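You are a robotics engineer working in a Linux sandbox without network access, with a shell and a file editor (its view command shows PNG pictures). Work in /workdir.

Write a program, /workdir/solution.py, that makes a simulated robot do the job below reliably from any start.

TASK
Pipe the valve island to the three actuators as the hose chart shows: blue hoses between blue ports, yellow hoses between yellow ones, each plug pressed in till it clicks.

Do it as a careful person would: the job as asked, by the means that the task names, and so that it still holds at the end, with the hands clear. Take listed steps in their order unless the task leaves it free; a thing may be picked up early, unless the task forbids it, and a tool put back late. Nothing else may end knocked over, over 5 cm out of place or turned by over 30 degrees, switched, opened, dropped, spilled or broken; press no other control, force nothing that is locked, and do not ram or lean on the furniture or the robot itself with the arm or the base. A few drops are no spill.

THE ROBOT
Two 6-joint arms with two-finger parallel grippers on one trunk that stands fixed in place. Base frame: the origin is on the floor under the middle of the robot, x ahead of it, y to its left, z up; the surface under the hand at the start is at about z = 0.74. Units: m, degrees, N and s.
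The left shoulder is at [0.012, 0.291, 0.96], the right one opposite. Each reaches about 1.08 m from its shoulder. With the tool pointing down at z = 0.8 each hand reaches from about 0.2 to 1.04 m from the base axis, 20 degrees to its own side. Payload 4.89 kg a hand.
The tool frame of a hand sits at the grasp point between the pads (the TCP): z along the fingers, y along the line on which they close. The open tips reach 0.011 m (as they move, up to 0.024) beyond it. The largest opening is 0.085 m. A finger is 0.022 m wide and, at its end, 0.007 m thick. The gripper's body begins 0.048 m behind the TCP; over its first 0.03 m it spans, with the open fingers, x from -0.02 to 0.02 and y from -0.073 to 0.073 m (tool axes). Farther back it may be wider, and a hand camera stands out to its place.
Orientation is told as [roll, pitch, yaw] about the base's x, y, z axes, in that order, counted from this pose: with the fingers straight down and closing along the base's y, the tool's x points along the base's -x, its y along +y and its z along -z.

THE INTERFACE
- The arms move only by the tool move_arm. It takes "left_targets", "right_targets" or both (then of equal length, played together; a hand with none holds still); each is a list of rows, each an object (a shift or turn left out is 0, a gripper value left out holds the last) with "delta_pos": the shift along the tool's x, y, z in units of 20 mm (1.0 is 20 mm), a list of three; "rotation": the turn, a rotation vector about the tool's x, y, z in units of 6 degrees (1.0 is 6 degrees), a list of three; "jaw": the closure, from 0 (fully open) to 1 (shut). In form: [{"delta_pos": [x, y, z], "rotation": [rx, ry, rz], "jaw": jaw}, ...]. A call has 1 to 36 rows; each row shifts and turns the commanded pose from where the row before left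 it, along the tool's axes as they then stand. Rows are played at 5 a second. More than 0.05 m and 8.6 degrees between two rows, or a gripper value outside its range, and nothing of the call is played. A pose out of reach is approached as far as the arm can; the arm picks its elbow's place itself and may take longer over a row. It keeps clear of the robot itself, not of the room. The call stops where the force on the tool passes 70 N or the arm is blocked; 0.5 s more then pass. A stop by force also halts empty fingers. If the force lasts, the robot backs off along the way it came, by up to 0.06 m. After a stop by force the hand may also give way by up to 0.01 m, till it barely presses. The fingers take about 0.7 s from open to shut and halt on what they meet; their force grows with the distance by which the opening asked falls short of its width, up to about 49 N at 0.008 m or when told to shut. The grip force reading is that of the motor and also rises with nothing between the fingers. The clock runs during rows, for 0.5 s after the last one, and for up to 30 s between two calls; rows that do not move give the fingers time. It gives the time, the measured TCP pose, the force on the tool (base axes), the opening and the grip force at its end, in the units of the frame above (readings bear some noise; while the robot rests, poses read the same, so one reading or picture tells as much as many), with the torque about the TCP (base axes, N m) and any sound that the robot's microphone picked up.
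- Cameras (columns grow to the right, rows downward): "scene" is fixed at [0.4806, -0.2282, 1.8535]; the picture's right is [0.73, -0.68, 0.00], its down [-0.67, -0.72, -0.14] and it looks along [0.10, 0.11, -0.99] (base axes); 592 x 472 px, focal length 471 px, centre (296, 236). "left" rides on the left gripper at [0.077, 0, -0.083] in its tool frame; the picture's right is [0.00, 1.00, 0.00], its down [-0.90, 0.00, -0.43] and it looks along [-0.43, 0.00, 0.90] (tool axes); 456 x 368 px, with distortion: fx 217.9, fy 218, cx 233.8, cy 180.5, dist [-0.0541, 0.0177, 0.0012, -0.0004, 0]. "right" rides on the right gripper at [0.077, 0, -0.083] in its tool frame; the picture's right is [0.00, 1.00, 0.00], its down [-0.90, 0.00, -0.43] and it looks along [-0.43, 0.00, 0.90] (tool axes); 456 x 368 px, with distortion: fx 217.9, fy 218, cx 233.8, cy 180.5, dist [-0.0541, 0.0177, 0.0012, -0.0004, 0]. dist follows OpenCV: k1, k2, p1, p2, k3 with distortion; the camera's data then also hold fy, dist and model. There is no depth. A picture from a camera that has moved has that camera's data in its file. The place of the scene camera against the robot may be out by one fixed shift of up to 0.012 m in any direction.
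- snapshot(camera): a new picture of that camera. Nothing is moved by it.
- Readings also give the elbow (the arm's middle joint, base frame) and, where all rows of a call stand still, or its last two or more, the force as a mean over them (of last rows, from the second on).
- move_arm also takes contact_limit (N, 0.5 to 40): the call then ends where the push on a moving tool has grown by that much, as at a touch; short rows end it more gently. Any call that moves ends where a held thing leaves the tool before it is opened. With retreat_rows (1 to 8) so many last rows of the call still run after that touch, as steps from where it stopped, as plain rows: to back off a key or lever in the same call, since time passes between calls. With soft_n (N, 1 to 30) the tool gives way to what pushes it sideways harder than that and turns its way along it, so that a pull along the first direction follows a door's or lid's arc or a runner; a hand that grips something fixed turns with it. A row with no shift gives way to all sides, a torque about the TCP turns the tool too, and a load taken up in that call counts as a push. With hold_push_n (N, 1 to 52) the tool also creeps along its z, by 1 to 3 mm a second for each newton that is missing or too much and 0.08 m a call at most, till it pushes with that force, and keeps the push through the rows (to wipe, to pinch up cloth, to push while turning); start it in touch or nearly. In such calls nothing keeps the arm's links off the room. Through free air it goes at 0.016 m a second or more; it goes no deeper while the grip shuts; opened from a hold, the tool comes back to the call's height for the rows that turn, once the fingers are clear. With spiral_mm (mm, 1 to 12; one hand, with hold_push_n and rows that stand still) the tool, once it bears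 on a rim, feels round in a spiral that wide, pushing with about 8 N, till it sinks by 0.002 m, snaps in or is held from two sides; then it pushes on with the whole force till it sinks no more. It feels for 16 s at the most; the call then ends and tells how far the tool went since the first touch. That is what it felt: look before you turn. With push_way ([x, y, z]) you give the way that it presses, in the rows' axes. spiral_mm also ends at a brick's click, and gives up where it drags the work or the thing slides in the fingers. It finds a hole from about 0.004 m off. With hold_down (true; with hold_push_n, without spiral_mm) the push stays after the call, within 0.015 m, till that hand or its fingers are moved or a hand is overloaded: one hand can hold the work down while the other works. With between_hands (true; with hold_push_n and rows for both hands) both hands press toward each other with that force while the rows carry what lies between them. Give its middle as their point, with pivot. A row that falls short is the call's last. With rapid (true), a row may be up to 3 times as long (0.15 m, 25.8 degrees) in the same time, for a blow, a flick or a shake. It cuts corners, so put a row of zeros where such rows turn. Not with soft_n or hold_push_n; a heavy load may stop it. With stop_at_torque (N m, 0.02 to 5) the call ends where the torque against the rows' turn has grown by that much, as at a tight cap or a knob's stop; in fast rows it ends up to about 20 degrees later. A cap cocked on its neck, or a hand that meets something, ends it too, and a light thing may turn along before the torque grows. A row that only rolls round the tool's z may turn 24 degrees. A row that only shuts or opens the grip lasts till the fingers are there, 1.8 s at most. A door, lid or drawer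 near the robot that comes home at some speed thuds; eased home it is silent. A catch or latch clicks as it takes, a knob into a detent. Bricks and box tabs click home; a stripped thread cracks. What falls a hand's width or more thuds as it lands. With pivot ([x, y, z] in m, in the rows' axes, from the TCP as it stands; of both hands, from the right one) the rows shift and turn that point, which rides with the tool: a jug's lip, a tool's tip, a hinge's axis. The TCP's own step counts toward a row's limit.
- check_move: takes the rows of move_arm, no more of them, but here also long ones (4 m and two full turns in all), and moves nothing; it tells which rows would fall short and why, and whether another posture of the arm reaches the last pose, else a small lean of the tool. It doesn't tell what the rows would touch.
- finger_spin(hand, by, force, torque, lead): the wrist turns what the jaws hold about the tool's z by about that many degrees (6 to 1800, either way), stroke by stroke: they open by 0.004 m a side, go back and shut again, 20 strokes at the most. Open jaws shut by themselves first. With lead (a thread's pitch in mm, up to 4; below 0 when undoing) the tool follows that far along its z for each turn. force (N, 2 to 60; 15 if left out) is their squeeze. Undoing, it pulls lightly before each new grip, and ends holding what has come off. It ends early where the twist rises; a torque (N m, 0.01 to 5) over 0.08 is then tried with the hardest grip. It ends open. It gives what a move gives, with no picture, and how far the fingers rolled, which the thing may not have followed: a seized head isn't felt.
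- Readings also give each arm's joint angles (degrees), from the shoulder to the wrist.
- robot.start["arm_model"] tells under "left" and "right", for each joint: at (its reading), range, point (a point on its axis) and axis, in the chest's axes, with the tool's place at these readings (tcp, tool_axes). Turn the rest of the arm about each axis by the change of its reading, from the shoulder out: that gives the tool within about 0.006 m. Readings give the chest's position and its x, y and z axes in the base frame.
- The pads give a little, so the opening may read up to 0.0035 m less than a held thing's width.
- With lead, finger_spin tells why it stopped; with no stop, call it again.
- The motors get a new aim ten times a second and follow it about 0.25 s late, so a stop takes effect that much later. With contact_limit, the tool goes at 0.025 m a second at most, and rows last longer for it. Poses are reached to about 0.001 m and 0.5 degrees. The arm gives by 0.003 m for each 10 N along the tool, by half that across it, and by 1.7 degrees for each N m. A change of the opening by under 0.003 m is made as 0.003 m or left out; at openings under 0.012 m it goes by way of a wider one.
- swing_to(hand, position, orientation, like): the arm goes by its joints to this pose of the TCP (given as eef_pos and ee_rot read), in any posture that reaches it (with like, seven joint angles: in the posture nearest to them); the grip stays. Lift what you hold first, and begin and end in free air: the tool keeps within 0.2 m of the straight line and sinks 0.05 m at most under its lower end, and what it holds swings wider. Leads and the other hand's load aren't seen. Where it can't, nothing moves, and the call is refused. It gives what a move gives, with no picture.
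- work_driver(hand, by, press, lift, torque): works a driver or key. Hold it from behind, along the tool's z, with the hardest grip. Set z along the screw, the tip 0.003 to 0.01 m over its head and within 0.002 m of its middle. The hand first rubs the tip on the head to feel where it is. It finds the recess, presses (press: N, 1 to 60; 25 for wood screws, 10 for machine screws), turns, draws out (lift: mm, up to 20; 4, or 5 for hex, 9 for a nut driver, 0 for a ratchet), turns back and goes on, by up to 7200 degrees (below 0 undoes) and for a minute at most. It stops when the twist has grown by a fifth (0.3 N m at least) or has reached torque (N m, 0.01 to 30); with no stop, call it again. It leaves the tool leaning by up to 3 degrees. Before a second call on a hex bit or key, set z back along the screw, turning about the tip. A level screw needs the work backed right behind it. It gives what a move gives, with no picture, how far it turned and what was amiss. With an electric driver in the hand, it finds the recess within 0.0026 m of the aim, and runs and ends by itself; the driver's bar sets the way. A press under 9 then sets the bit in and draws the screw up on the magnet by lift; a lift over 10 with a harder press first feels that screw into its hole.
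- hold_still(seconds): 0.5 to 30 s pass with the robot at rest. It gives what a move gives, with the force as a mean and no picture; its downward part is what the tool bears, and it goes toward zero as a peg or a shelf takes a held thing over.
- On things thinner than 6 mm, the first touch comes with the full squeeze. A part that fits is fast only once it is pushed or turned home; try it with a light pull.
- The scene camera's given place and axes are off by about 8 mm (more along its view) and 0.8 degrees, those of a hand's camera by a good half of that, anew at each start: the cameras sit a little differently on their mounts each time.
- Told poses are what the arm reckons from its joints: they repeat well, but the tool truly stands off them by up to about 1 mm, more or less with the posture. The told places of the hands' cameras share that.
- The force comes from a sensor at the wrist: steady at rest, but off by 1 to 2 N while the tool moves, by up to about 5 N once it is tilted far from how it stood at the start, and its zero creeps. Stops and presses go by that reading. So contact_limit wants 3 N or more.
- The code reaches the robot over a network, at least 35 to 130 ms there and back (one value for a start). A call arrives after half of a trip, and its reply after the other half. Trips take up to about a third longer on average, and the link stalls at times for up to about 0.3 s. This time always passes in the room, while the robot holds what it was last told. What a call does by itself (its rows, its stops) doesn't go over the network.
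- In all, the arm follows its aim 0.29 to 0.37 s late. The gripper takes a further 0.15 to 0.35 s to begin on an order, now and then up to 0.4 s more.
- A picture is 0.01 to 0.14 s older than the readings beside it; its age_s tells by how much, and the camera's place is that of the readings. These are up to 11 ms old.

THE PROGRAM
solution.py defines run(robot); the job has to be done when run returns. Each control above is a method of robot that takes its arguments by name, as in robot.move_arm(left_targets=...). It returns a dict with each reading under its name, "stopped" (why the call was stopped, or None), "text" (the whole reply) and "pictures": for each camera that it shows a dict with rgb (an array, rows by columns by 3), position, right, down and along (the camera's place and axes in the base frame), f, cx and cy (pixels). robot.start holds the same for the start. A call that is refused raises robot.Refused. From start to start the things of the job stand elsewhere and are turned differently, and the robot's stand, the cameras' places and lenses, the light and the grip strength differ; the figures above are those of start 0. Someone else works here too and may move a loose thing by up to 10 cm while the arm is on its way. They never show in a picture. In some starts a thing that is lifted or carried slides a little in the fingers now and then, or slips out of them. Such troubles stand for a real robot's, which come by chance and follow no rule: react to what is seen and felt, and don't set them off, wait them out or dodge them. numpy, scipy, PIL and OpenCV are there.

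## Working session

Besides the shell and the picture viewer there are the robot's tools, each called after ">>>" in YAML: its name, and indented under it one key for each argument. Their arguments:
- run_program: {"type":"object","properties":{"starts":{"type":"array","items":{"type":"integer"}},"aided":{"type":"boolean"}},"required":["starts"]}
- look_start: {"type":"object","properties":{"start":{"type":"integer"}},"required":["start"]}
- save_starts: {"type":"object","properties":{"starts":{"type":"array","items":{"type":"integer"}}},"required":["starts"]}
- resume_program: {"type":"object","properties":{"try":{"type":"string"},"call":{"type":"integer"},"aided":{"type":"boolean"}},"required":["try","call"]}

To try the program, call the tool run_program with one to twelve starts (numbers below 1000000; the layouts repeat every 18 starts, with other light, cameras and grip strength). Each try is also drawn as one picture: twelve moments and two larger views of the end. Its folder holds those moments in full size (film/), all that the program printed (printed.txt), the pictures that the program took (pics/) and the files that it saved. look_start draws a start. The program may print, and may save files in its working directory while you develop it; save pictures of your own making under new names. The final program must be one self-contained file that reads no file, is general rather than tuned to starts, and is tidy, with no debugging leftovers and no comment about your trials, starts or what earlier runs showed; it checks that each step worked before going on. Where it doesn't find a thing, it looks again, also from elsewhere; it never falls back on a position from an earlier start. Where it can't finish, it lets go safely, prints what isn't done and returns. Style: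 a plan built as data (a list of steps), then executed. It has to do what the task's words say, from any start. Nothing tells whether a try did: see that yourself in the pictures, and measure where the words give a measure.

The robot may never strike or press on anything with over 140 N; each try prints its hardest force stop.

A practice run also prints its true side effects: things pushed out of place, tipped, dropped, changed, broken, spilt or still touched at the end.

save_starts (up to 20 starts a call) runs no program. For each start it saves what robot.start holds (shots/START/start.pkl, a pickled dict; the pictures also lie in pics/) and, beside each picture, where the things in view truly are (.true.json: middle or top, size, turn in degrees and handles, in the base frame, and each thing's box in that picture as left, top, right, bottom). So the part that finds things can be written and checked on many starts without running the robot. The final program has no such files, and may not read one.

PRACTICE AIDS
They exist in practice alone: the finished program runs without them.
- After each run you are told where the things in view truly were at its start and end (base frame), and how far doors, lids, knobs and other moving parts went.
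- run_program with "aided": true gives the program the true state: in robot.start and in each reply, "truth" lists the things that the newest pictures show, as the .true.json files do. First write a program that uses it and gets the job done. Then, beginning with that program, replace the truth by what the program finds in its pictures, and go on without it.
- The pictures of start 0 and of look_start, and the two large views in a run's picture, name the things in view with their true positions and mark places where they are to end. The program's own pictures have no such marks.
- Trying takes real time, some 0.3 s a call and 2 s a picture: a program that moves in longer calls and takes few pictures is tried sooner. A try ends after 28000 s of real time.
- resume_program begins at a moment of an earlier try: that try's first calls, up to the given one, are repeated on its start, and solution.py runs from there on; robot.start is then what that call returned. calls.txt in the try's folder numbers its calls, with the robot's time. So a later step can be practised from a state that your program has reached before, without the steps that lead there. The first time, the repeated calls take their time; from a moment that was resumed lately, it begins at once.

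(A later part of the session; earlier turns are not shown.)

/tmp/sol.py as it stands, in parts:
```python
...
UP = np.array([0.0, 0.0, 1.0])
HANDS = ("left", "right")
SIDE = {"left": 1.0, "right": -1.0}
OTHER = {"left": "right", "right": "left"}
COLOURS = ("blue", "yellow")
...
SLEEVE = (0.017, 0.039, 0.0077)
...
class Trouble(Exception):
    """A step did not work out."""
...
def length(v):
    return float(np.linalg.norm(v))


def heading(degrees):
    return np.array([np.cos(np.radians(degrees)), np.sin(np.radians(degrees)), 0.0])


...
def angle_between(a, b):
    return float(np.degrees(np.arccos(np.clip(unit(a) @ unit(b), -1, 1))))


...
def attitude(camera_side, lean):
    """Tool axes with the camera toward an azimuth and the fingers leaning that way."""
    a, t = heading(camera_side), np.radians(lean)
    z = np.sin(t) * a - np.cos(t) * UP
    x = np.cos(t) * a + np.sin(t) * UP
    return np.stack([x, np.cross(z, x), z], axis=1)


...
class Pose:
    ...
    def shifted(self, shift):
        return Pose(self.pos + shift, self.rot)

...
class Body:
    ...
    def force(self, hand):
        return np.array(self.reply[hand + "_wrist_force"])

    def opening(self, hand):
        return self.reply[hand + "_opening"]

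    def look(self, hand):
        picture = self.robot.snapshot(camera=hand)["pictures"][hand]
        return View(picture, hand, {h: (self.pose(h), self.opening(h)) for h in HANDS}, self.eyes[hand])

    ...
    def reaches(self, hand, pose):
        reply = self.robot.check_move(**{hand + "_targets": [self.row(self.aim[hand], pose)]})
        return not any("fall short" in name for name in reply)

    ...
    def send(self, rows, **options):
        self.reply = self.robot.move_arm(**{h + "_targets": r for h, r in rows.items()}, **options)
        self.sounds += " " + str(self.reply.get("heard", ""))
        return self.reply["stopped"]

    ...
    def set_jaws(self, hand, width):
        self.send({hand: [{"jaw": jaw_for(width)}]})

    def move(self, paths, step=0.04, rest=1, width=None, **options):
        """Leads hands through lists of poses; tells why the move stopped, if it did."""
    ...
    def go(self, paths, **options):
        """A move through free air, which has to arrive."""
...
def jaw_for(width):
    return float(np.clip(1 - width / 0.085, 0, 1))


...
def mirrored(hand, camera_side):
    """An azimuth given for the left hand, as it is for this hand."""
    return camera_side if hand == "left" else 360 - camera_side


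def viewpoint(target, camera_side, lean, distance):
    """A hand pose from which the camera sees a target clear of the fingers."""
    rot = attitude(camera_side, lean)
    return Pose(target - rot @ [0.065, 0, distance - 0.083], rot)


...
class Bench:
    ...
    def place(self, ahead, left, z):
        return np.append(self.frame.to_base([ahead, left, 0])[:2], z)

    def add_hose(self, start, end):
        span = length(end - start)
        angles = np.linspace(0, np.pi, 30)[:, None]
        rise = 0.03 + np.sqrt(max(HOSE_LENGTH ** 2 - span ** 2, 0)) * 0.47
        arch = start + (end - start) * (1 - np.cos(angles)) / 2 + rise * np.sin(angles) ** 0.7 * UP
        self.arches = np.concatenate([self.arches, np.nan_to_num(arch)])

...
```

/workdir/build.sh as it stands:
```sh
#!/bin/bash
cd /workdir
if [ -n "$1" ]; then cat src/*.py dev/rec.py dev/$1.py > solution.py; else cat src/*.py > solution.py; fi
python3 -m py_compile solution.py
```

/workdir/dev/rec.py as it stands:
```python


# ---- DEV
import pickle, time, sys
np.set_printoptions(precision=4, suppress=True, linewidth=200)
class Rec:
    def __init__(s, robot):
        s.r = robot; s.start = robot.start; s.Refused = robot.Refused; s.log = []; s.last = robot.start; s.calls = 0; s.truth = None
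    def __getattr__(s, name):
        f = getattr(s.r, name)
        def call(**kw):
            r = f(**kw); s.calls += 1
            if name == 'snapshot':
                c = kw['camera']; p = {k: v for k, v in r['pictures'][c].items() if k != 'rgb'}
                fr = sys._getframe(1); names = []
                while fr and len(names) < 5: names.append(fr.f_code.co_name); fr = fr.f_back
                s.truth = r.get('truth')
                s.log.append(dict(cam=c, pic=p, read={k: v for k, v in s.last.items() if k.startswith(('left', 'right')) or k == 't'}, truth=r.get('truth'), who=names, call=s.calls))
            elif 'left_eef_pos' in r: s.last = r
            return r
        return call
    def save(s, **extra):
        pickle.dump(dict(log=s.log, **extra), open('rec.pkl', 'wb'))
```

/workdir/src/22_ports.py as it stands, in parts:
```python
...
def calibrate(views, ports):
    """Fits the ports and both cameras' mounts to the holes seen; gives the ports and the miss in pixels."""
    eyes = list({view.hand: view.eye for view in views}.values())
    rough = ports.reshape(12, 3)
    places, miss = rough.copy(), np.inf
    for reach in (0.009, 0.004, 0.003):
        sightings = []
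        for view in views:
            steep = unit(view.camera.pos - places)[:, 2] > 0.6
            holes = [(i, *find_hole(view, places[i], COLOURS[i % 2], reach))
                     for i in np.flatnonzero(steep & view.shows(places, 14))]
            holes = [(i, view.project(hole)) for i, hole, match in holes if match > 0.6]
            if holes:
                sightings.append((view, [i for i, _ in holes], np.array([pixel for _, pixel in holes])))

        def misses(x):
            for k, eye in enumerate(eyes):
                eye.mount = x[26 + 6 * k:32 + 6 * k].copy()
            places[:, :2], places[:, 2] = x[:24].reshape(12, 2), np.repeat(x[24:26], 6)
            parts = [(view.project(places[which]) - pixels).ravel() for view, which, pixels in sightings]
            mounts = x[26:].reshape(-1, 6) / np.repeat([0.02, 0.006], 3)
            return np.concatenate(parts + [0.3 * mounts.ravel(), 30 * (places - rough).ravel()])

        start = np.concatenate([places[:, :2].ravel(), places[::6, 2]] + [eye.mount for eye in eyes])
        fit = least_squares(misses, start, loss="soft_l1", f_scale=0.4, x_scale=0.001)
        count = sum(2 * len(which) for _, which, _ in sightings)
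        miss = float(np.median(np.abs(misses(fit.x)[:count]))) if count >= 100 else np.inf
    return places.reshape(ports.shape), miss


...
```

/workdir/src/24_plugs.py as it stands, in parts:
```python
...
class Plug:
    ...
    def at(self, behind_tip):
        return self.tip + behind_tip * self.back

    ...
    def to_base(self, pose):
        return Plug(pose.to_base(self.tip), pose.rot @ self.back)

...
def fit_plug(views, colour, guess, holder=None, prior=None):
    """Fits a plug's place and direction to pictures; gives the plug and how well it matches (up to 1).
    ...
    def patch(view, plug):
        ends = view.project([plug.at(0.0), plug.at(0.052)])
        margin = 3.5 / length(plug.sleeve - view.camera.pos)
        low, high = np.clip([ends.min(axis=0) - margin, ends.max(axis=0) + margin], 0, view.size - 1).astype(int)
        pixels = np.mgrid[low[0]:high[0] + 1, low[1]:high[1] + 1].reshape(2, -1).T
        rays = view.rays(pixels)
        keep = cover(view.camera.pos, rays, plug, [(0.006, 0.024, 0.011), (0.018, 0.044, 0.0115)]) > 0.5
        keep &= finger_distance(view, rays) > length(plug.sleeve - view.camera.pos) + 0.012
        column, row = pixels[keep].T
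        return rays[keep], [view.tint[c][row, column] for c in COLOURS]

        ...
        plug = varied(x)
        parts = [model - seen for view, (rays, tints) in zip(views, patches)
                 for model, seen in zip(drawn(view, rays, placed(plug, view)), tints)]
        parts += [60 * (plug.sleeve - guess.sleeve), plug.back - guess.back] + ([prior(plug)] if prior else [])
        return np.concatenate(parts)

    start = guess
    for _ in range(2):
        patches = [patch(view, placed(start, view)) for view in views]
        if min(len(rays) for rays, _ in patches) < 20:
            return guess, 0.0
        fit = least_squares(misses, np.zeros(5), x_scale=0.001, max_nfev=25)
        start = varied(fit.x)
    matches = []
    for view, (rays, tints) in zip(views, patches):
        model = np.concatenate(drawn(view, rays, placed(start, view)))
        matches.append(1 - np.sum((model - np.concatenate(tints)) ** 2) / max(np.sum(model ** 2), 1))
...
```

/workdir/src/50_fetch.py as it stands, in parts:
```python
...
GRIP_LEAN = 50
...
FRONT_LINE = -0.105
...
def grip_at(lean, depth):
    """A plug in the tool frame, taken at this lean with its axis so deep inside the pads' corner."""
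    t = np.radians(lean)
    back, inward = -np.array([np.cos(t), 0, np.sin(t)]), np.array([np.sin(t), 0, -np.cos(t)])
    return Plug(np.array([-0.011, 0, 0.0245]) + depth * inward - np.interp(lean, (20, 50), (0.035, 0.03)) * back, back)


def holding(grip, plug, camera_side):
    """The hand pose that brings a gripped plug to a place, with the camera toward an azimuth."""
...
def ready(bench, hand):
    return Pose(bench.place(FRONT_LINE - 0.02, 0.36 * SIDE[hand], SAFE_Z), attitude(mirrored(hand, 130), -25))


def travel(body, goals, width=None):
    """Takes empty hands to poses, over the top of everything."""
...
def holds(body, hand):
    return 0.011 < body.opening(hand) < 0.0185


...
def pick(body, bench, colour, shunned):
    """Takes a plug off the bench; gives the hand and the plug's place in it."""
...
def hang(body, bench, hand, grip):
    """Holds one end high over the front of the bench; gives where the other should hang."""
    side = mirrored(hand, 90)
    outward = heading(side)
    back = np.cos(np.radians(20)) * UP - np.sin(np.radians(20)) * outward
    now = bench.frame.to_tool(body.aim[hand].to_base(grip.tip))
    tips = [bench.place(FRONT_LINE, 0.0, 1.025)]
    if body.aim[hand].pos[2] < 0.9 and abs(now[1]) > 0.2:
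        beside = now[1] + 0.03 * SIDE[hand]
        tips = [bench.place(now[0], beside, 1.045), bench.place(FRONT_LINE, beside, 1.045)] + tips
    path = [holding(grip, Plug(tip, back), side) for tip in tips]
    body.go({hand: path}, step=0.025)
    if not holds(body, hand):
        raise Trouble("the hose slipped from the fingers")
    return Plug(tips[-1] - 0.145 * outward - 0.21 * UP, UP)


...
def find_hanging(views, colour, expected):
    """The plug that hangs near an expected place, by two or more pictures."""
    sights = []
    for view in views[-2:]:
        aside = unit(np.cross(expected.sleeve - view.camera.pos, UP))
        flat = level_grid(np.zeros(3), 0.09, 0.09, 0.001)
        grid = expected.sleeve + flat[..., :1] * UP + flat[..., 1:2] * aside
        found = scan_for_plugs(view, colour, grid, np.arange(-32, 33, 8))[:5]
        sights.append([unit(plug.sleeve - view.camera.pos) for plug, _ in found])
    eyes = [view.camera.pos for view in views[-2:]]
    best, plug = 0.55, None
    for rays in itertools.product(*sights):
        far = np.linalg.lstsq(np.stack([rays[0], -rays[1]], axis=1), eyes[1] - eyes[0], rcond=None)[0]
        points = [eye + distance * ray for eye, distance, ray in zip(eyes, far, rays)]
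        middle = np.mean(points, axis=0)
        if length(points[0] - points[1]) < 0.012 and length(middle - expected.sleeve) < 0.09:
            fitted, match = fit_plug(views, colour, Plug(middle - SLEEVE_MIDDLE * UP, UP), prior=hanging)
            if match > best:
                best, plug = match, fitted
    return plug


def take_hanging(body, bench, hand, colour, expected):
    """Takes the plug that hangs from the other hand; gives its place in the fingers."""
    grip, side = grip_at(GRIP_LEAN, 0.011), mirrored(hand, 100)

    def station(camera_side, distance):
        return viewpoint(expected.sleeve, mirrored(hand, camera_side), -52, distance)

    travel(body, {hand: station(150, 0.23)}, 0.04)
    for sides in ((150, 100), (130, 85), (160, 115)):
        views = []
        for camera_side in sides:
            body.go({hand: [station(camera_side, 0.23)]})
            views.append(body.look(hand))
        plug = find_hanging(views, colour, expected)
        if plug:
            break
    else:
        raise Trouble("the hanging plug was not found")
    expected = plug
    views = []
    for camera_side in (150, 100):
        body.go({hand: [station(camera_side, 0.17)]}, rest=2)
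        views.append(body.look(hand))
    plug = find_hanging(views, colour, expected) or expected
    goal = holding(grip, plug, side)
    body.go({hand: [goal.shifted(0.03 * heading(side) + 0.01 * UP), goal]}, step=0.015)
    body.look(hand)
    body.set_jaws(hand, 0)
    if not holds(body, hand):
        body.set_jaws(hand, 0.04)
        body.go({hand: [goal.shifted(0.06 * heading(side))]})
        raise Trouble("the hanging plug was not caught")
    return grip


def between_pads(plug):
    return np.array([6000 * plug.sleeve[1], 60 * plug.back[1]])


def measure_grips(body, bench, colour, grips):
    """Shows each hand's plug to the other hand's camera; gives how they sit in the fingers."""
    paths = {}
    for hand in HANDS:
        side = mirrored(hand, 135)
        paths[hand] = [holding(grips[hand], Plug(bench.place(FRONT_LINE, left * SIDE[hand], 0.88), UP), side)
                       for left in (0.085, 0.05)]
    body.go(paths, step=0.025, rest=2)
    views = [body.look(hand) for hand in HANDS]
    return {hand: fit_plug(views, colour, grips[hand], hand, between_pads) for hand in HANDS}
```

View /workdir/v/a.png

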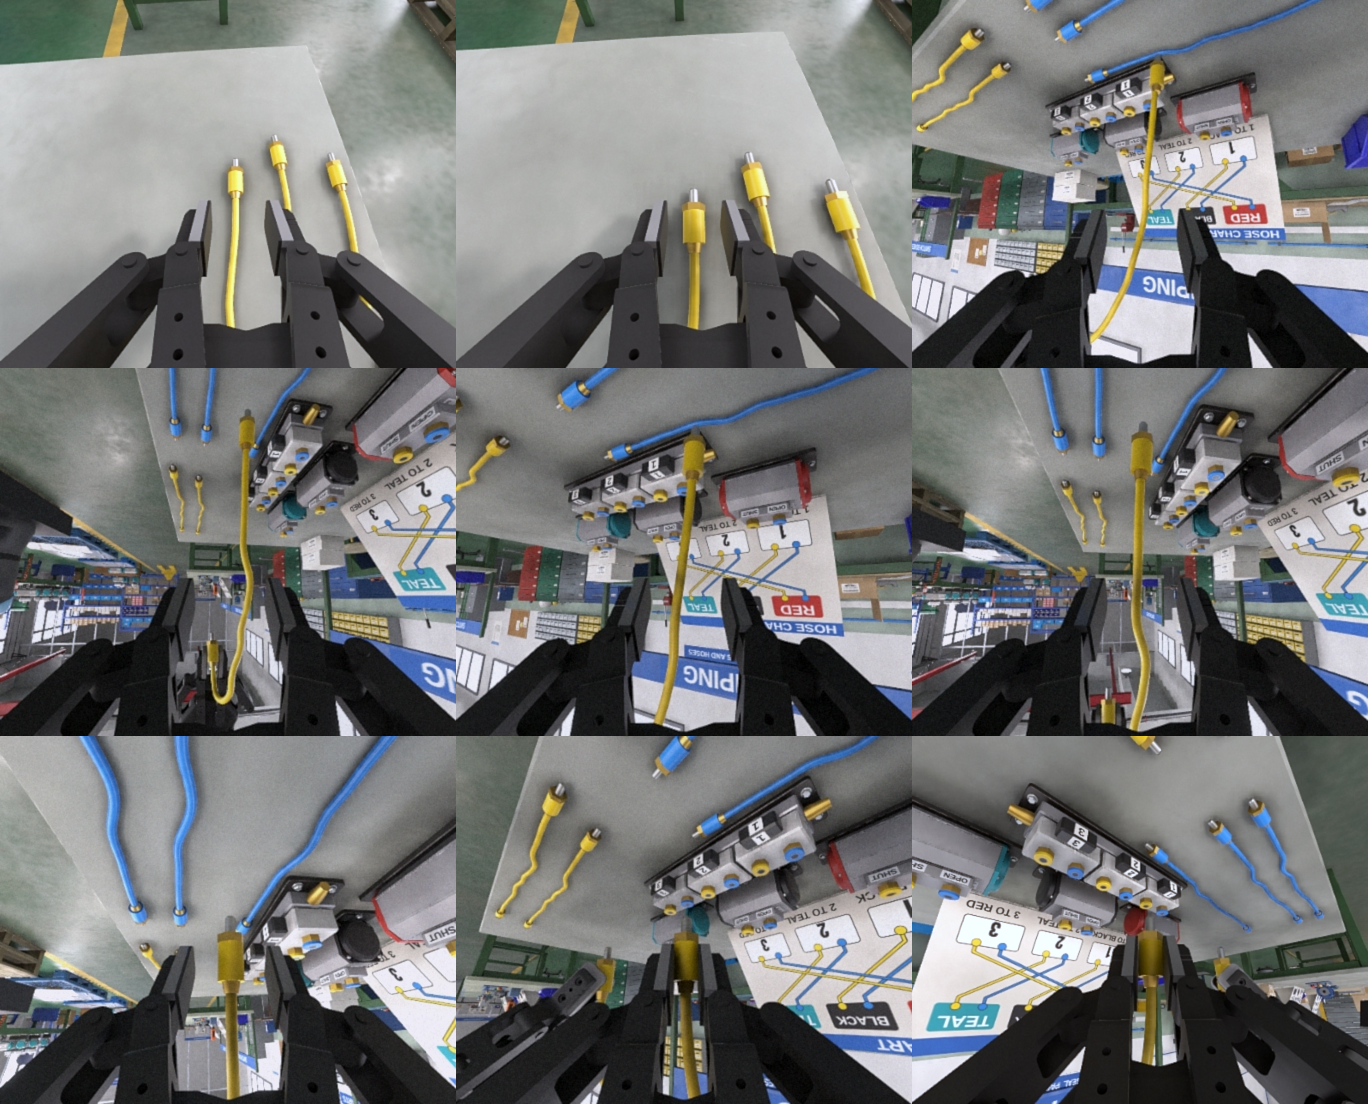

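```bash
cd /workdir && python3 - <<'EOF'
s=open('src/50_fetch.py').read()
s=s.replace("return Plug(tips[-1] - 0.145 * outward - 0.21 * UP, UP)","return Plug(tips[-1] - 0.155 * outward - 0.225 * UP, UP)")
a=s.index('def take_hanging'); b=s.index('def between_pads')
s=s[:a]+'''def take_hanging(body, bench, hand, colour, expected):
    """Takes the plug that hangs from the other hand; gives its place in the fingers."""
    grip, side = grip_at(GRIP_LEAN, 0.0105), mirrored(hand, 105)
    views, plug = [], None
    for camera_side in (100, 150, 100, 135, 85, 160, 110):
        station = viewpoint((plug or expected).sleeve, mirrored(hand, camera_side), -50, 0.17 if plug else 0.22)
        if views:
            body.go({hand: [station]}, rest=2)
        else:
            travel(body, {hand: station}, 0.04)
        views.append(body.look(hand))
        before, plug = plug, len(views) > 1 and find_hanging(views[-2:], colour, plug or expected)
        if before and plug and length(plug.sleeve - before.sleeve) < 0.006:
            break
    else:
        raise Trouble("the hanging plug was not found")
    goal = holding(grip, plug, side)
    body.go({hand: [goal.shifted(0.03 * heading(side) + 0.01 * UP), goal]}, step=0.02)
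    body.set_jaws(hand, 0)
    if not holds(body, hand):
        body.set_jaws(hand, 0.04)
        body.go({hand: [goal.shifted(0.06 * heading(side))]})
        raise Trouble("the hanging plug was not caught")
    return grip


'''+s[b:]
s=s.replace("for view in views[-2:]:","for view in views:").replace("for view in views[-2:]]","for view in views]").replace("by two or more pictures","by two pictures")
a=s.index('def measure_grips')
s=s[:a]+'''def measure_grips(body, bench, colour, grips):
    """Shows each hand's plug to the other hand's camera; gives how they sit in the fingers."""
    views = []
    for viewer in sorted(HANDS, key=lambda hand: -body.aim[hand].pos[2]):
        paths = {}
        for hand in HANDS:
            side, z = (135, 0.91) if hand == viewer else (108, 0.855)
            tip = bench.place(FRONT_LINE, 0.052 * SIDE[hand], z)
            paths[hand] = [holding(grips[hand], Plug(tip, UP), mirrored(hand, side))]
        body.go(paths, step=0.025, rest=2)
        views.append(body.look(viewer))
    return {hand: fit_plug(views, colour, grips[hand], hand, between_pads) for hand in HANDS}
'''
open('src/50_fetch.py','w').write(s)
s=open('src/24_plugs.py').read()
s=s.replace("[(0.006, 0.024, 0.011), (0.018, 0.044, 0.0115)]","[(0.008, 0.041, 0.0115), (0.04, 0.05, 0.008)]").replace("plug.at(0.052)]","plug.at(0.055)]")
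open('src/24_plugs.py','w').write(s)
EOF
cat > src/60_plug_in.py <<'EOF'


# -------------------------------------------------------- pressing the plugs in

RELEASE_OPENING = 0.025
# Where to feel for a hole, as steps (ahead, aside) from where it should be.
PROBES = [(0.0, 0.0)] + [(radius * np.cos(a), radius * np.sin(a)) for radius, count in ((0.0022, 6), (0.0043, 10))
                         for a in sorted(np.arange(count) * 2 * np.pi / count, key=lambda a: -abs(np.cos(a)))]


@dataclass
class End:
    """A port, and the azimuth from which a hand comes to it."""
    port: np.ndarray
    side: float

    def pose(self, grip, height, back=0.0):
        return holding(grip, Plug(self.port + height * UP + back * heading(self.side), UP), self.side)


def carry(body, bench, ends, grips):
    """Brings both plugs over their ports, from above the hoses already fitted."""
    z = 0.975 if len(bench.arches) else 0.9
    paths = {}
    for hand, end in ends.items():
        start, grip = body.aim[hand], grips[hand]
        paths[hand] = [start.shifted((z - start.to_base(grip.tip)[2]) * UP), end.pose(grip, z - end.port[2], 0.03),
                       end.pose(grip, 0.025, 0.015), end.pose(grip, 0.008)]
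    body.go(paths, step=0.025)


def depth_in(body, hand, end, grip):
    return end.port[2] - body.pose(hand).to_base(grip.tip)[2]


def enter(body, hand, end, grip):
    """Sets a plug's stem into its port, feeling about for the hole where it lands on the rim."""
    ahead = -heading(end.side)
    for forward, aside in PROBES:
        top = end.pose(grip, 0.003).shifted(forward * ahead + aside * np.cross(UP, ahead))
        body.go({hand: [Pose(np.append(body.aim[hand].pos[:2], top.pos[2]), top.rot), top]}, step=0.01)
        stopped = body.move({hand: [top.shifted(-0.022 * UP)]}, step=0.004, contact_limit=13)
        if not holds(body, hand):
            raise Trouble("the plug slipped from the fingers")
        print("   probe", hand, round(forward, 4), round(aside, 4), bool(stopped), round(depth_in(body, hand, end, grip), 4), (body.pose(hand).pos - top.pos)[:2], body.force(hand), body.sounds.split())
        if stopped and depth_in(body, hand, end, grip) > 0.0028:
            return
        if not stopped:
            break
    raise Trouble("the plug did not go into its port")


def unload(body, hand):
    body.move({hand: [body.pose(hand)]})


def press_home(body, hand, end):
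    """Presses an entered plug till it snaps: by its sleeve, and if that is not enough by its shoulder."""
    body.move({hand: [body.aim[hand].shifted(-0.036 * UP)]}, step=0.004, contact_limit=40)
    print("   press", hand, body.reply["stopped"] and "stop", body.pose(hand).pos, body.force(hand), body.sounds.split())
    unload(body, hand)
    if "snap" in body.sounds:
        return
    rot = attitude(end.side, GRIP_LEAN - 90)
    neck = Pose(end.port + (SLEEVE[1] - 0.003) * UP - rot @ [0.011, 0, 0.0245], rot)
    body.set_jaws(hand, RELEASE_OPENING)
    body.go({hand: [neck]}, step=0.015)
    body.set_jaws(hand, 0)
    for _ in range(8):
        body.move({hand: [body.aim[hand].shifted(-0.006 * UP)]}, step=0.003, rest=2)
        print("   neck", hand, body.opening(hand), body.pose(hand).pos - neck.pos, body.force(hand), body.sounds.split())
        if "snap" in body.sounds or body.force(hand)[2] > 52:
            break
    unload(body, hand)
    if "snap" not in body.sounds:
        raise Trouble("the plug did not snap home")


def let_go(body, ends):
    """Opens the fingers and draws the hands back the way they lean."""
    body.send({hand: [{"jaw": jaw_for(RELEASE_OPENING)}] for hand in ends})
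    paths = {}
    for hand, end in ends.items():
        clear = body.aim[hand].shifted(0.04 * heading(end.side) + 0.008 * UP)
        paths[hand] = [clear, clear.shifted(0.06 * heading(end.side) + 0.07 * UP)]
    body.go(paths, step=0.025)
EOF
cat > src/70_plan.py <<'EOF'


# ---------------------------------------------------------------- the plan

@dataclass
class Step:
    name: str
    colour: str
    ends: dict


def make_plan(body, bench):
    """The hoses in the order of fitting: the longest, lowest arch first and the middle actuator not last."""
    def span(valve):
        return length((bench.ports[1, bench.wiring[valve]] - bench.ports[0, valve]).mean(axis=0))

    def reachable(hand, port, side):
        for _ in range(5):
            end = End(port, mirrored(hand, side))
            if body.reaches(hand, end.pose(grip_at(GRIP_LEAN, 0.007), 0.99 - port[2], -0.01)):
                break
            side += 10
        return end

    middle = bench.wiring.index(1)
    first, last = sorted(set(range(3)) - {middle}, key=span, reverse=True)
    plan = []
    for valve in (first, middle, last):
        actuator = bench.wiring[valve]
        far_hand = HANDS[bench.wiring[last if valve == middle else valve] // 2]
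        near_hand = OTHER[far_hand]
        for k in sorted(range(2), key=lambda k: SIDE[far_hand] * bench.ports[1, actuator, k, 1]):
            ends = {near_hand: reachable(near_hand, bench.ports[0, valve, k], 170),
                    far_hand: reachable(far_hand, bench.ports[1, actuator, k], 102)}
            plan.append(Step(f"{COLOURS[k]} hose of valve {valve + 1}", COLOURS[k], ends))
    return plan


def fit_hose(body, bench, step):
    hand, grip = pick(body, bench, step.colour, [])
    expected = hang(body, bench, hand, grip)
    grips = {hand: grip, OTHER[hand]: take_hanging(body, bench, OTHER[hand], step.colour, expected)}
    measured = measure_grips(body, bench, step.colour, grips)
    for h in HANDS:
        print("   grip", h, body.opening(h), ((measured[h][0].tip - grips[h].tip) * 1000).round(1), round(angle_between(measured[h][0].back, grips[h].back), 1), round(measured[h][1], 2))
    grips = {h: measured[h][0] for h in HANDS}
    carry(body, bench, step.ends, grips)
    for hand, end in step.ends.items():
        body.sounds = ""
        body.look(hand)
        enter(body, hand, end, grips[hand])
        press_home(body, hand, end)
    let_go(body, step.ends)
    bench.add_hose(*(end.port for end in step.ends.values()))


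def run(robot):
    body = Body(robot)
    bench = survey(body)
    for step in make_plan(body, bench):
        print(step.name, body.reply["t"])
        fit_hose(body, bench, step)
    travel(body, {hand: ready(bench, hand) for hand in HANDS})
EOF
cat > dev/main.py <<'EOF'
_run=run
_Body=Body
class Body(_Body):
    last=None
    def __init__(s,robot):
        super().__init__(robot); Body.last=s
_survey=survey
KEEP={}
def survey(body):
    b=_survey(body); KEEP['ports']=b.ports; KEEP['wiring']=b.wiring; return b
def run(robot):
    robot=Rec(robot)
    try: _run(robot)
    except Trouble as e: print('trouble',e,robot.calls)
    finally: robot.save(eyes={h:(e.mount,e.gains) for h,e in Body.last.eyes.items()},**KEEP)
EOF
./build.sh main
```

```text
(no output)
```

>>> run_program:
  starts: [0]
  aided: true

```text
start 0: the program ran to its end; ended at 148 s after 117 calls; force stops 0; side effects: ai hose yellow2 b is still touched; ai hose yellow2 is still touched; picture: runs/015_start0/film.png
truly, at the start (base frame, m): blue air hose middle [0.522, 0.093, 0.744]; blue hose plug middle [0.518, -0.095, 0.747], turned -180.0 degrees; blue hose plug middle [0.517, 0.281, 0.747], turned 0.0 degrees; blue air hose middle [0.564, 0.089, 0.744]; blue hose plug middle [0.562, -0.099, 0.747], turned -179.0 degrees; blue hose plug middle [0.557, 0.277, 0.747], turned 1.0 degrees; blue air hose middle [0.657, 0.063, 0.744]; blue hose plug middle [0.639, -0.124, 0.747], turned 176.0 degrees; blue hose plug middle [0.665, 0.251, 0.747], turned -4.0 degrees; yellow air hose middle [0.511, -0.395, 0.744]; yellow hose plug middle [0.507, -0.207, 0.747], turned 0.0 degrees; yellow hose plug middle [0.505, -0.583, 0.747], turned 180.0 degrees; yellow air hose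 middle [0.563, -0.422, 0.744]; yellow hose plug middle [0.555, -0.235, 0.747], turned 1.0 degrees; yellow hose plug middle [0.562, -0.611, 0.747], turned -179.0 degrees; yellow air hose middle [0.63, -0.397, 0.744]
truly, at the end (base frame, m): blue air hose middle [0.522, 0.093, 0.744]; blue hose plug middle [0.518, -0.095, 0.747], turned -180.0 degrees; blue hose plug middle [0.517, 0.281, 0.747], turned 0.0 degrees; blue air hose middle [0.564, 0.089, 0.744]; blue hose plug middle [0.562, -0.099, 0.747], turned -179.0 degrees; blue hose plug middle [0.557, 0.277, 0.747], turned 1.0 degrees; blue air hose middle [0.657, 0.063, 0.744]; blue hose plug middle [0.639, -0.124, 0.747], turned 176.0 degrees; blue hose plug middle [0.665, 0.251, 0.747], turned -4.0 degrees; yellow air hose middle [0.511, -0.395, 0.744]; yellow hose plug middle [0.507, -0.207, 0.747], turned 0.0 degrees; yellow hose plug middle [0.505, -0.583, 0.747], turned 180.0 degrees; yellow air hose middle [0.563, -0.422, 0.744]; yellow hose plug middle [0.555, -0.235, 0.747], turned 1.0 degrees; yellow hose plug middle [0.562, -0.611, 0.747], turned -179.0 degrees; yellow air hose middle [0.786, -0.165, 0.857]
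yellow hose of valve 3 44.1
   grip left 0.0139 [ 4.8  0.1 -4.1] 12.3 0.57
   grip right 0.0158 [-0.3  0.1 -1.3] 1.6 0.98
   probe right 0.0 0.0 True 0.0058 [-0.      0.0009] [-0.3  0.5 -4.9] []
   press right stop [ 0.6704 -0.2453  0.8266] [-2.1  2.1  0.3] []
   neck right 0.005 [ 0.0003  0.0006 -0.    ] [-1.5  0.5 13. ] []
   neck right 0.005 [ 0.0001  0.0006 -0.0002] [-3.  -0.3 25.2] []
   neck right 0.005 [-0.0001  0.0005 -0.0004] [-4.3 -0.1 35.4] []
   neck right 0.0053 [-0.0001  0.0007 -0.0007] [-5.7 -0.6 47. ] []
   neck right 0.0069 [-0.0005  0.0005 -0.0013] [-6.7 -0.5 59.1] []
   probe left 0.0 0.0 True 0.0014 [-0.0003 -0.0014] [ 0.3 -1.5  1.3] []
   probe left 0.0022 0.0 True 0.0013 [-0.0006  0.0007] [ 0.  -1.5  1.6] []
   probe left -0.0022 0.0 True 0.0039 [-0.0006  0.0002] [-3.  -0.3  1.8] []
   press left stop [0.7765 0.0204 0.8586] [-2.  -2.7  3.5] []
   neck left 0.0 [ 0.0011 -0.001  -0.0068] [-0.4 -0.6  0.2] []
   neck left 0.0 [ 0.001  -0.0011 -0.0126] [ 0.2 -1.4  0.2] []
   neck left 0.0 [ 0.0011 -0.001  -0.0187] [-0.3 -1.5  0.9] []
   neck left 0.0 [ 0.0012 -0.0008 -0.0245] [-0.5 -1.3  1.1] []
   neck left 0.0 [ 0.0005  0.     -0.0302] [-0.1 -1.4  0.3] []
   neck left 0.0 [ 0.0007  0.     -0.0371] [-0.5 -0.9  0.9] []
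   neck left 0.0 [ 0.0006  0.0001 -0.0373] [-2.6 -0.6 12.3] []
   neck left 0.0 [ 0.0006  0.0003 -0.0374] [-6.7 -2.  22. ] []
trouble the plug did not snap home 117
```

```bash
cd /workdir && ls && ls src dev && wc -l src/*.py
```

```text
__pycache__
build.sh
dev
dv.py
e1.py
e2.py
e3.py
e4.py
e5.py
explib.py
g.py
ik.py
mont.py
pics
runs
shots
solution.py
src
start0
t1.py
t2.py
t3.py
v
dev:
collect1.py
fetch1.py
main.py
rec.py
survey.py

src:
10_base.py
20_view.py
22_ports.py
24_plugs.py
30_robot.py
40_survey.py
50_fetch.py
60_plug_in.py
70_plan.py
  105 src/10_base.py
  114 src/20_view.py
  156 src/22_ports.py
  142 src/24_plugs.py
  101 src/30_robot.py
   98 src/40_survey.py
  235 src/50_fetch.py
   86 src/60_plug_in.py
   63 src/70_plan.py
 1100 total
```

```bash
cd /workdir && cat src/10_base.py src/30_robot.py
```

```text
"""Pipe a valve island to three actuators as its hose chart shows.

The hand cameras find the ports, calibrate themselves on them and read the
chart.  For each hose one hand takes a plug off the table and lifts it, the
other hand takes the hanging end, and both plugs are pressed in till they snap.
"""
import itertools
from dataclasses import dataclass
from functools import cached_property

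import cv2
import numpy as np
from scipy import ndimage
from scipy.optimize import least_squares
from scipy.spatial.transform import Rotation

UP = np.array([0.0, 0.0, 1.0])
HANDS = ("left", "right")
SIDE = {"left": 1.0, "right": -1.0}
OTHER = {"left": "right", "right": "left"}
COLOURS = ("blue", "yellow")

TABLE_Z = 0.74
VALVE_PORT_HEIGHT = 0.056
ACTUATOR_PORT_HEIGHT = 0.083
PORT_PITCH = 0.036
VALVE_PITCH = 0.074
RING_RADIUS = 0.009
HOLE_RADIUS = 0.0036

# A plug's parts: from and to (counted from its tip), and radius.
HEX = (0.012, 0.017, 0.0074)
SLEEVE = (0.017, 0.039, 0.0077)
CRIMP = (0.039, 0.0445, 0.0046)
HOSE_END = (0.0445, 0.06, 0.0033)
SLEEVE_MIDDLE = 0.028
HOSE_LENGTH = 0.336
SEATED_DEPTH = 0.012


class Trouble(Exception):
    """A step did not work out."""


# ---------------------------------------------------------------- geometry

def unit(v):
    v = np.asarray(v, float)
    return v / np.linalg.norm(v, axis=-1, keepdims=True)


def length(v):
    return float(np.linalg.norm(v))


def heading(degrees):
    return np.array([np.cos(np.radians(degrees)), np.sin(np.radians(degrees)), 0.0])


def azimuth(v):
    return float(np.degrees(np.arctan2(v[1], v[0])) % 360)


def turn(vector):
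    return Rotation.from_rotvec(vector).as_matrix()


def angle_between(a, b):
    return float(np.degrees(np.arccos(np.clip(unit(a) @ unit(b), -1, 1))))


def across(axis):
    """Two unit vectors at right angles to an axis and to each other."""
    first = unit(np.cross(axis, np.eye(3)[np.argmin(np.abs(axis))]))
    return first, np.cross(axis, first)


def attitude(camera_side, lean):
    """Tool axes with the camera toward an azimuth and the fingers leaning that way."""
    a, t = heading(camera_side), np.radians(lean)
    z = np.sin(t) * a - np.cos(t) * UP
    x = np.cos(t) * a + np.sin(t) * UP
    return np.stack([x, np.cross(z, x), z], axis=1)


@dataclass
class Pose:
    pos: np.ndarray
    rot: np.ndarray

    def to_base(self, points):
        return np.asarray(points) @ self.rot.T + self.pos

    def to_tool(self, points):
        return (np.asarray(points) - self.pos) @ self.rot

    def shifted(self, shift):
        return Pose(self.pos + shift, self.rot)

    def turn_to(self, other):
        return Rotation.from_matrix(self.rot.T @ other.rot).as_rotvec()

    def toward(self, other, part):
        return Pose(self.pos + part * (other.pos - self.pos),
                    self.rot @ turn(part * self.turn_to(other)))


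# ------------------------------------------------------------------- robot

class Body:
    """Moves the hands to poses in the base frame and keeps the last readings."""

    FINGERS_DOWN = np.diag([-1.0, 1.0, -1.0])
    MOST_ROWS = 36

    def __init__(self, robot):
        self.robot = robot
        self.reply = robot.start
        self.aim = {hand: self.pose(hand) for hand in HANDS}
        self.eyes = {hand: Eye() for hand in HANDS}
        self.sounds = ""

    def pose(self, hand):
        rot = Rotation.from_euler("xyz", self.reply[hand + "_ee_rot"], degrees=True)
        return Pose(np.array(self.reply[hand + "_eef_pos"]), rot.as_matrix() @ self.FINGERS_DOWN)

    def force(self, hand):
        return np.array(self.reply[hand + "_wrist_force"])

    def opening(self, hand):
        return self.reply[hand + "_opening"]

    def look(self, hand):
        picture = self.robot.snapshot(camera=hand)["pictures"][hand]
        return View(picture, hand, {h: (self.pose(h), self.opening(h)) for h in HANDS}, self.eyes[hand])

    @staticmethod
    def row(start, end):
        return {"delta_pos": (start.to_tool(end.pos) / 0.02).tolist(),
                "rotation": (np.degrees(start.turn_to(end)) / 6).tolist()}

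    def reaches(self, hand, pose):
        reply = self.robot.check_move(**{hand + "_targets": [self.row(self.aim[hand], pose)]})
        return not any("fall short" in name for name in reply)

    def within_reach(self, hand, pose):
        """The pose, drawn toward the hand's shoulder till the arm gets there with some to spare."""
        inward = unit((np.array([0.06, 0.42 * SIDE[hand], 0]) - pose.pos) * [1, 1, 0])
        for _ in range(6):
            if self.reaches(hand, pose.shifted(-0.015 * inward)):
                break
            pose = pose.shifted(0.03 * inward)
        return pose

    def send(self, rows, **options):
        self.reply = self.robot.move_arm(**{h + "_targets": r for h, r in rows.items()}, **options)
        self.sounds += " " + str(self.reply.get("heard", ""))
        return self.reply["stopped"]

    def wait(self, seconds):
        self.reply = self.robot.hold_still(seconds=seconds)

    def set_jaws(self, hand, width):
        self.send({hand: [{"jaw": jaw_for(width)}]})

    def move(self, paths, step=0.04, rest=1, width=None, **options):
        """Leads hands through lists of poses; tells why the move stopped, if it did."""
        tracks = {hand: [self.aim[hand]] for hand in paths}
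        for goals in zip(*paths.values()):
            legs = [(tracks[hand][-1], goal) for hand, goal in zip(paths, goals)]
            count = int(np.ceil(max(max(length(b.pos - a.pos) / step, np.degrees(length(a.turn_to(b))) / 8, 1)
                                    for a, b in legs)))
            for hand, (a, b) in zip(paths, legs):
                tracks[hand] += [a.toward(b, (i + 1) / count) for i in range(count)]
        rows = {}
        for hand, track in tracks.items():
            track += [track[-1]] * rest
            rows[hand] = [self.row(a, b) for a, b in zip(track, track[1:])]
            if width and hand in width:
                rows[hand][0]["jaw"] = jaw_for(width[hand])
        stopped = None
        for first in range(0, len(track) - 1, self.MOST_ROWS):
            stopped = self.send({h: r[first:first + self.MOST_ROWS] for h, r in rows.items()}, **options)
            if stopped:
                break
        for hand, track in tracks.items():
            self.aim[hand] = self.pose(hand) if stopped else track[-1]
        return stopped

    def go(self, paths, **options):
        """A move through free air, which has to arrive."""
        for _ in range(2):
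            stopped = self.move(paths, **options)
            if stopped:
                raise Trouble(f"a move was stopped: {stopped}")
            astray = [hand for hand in paths if length(self.pose(hand).pos - self.aim[hand].pos) > 0.004
                      or length(self.pose(hand).turn_to(self.aim[hand])) > 0.05]
            if not astray:
                return
            paths = {hand: paths[hand][-1:] for hand in astray}
            self.aim.update({hand: self.pose(hand) for hand in astray})
        raise Trouble(f"the {astray[0]} hand did not reach its goal")


def jaw_for(width):
    return float(np.clip(1 - width / 0.085, 0, 1))
```

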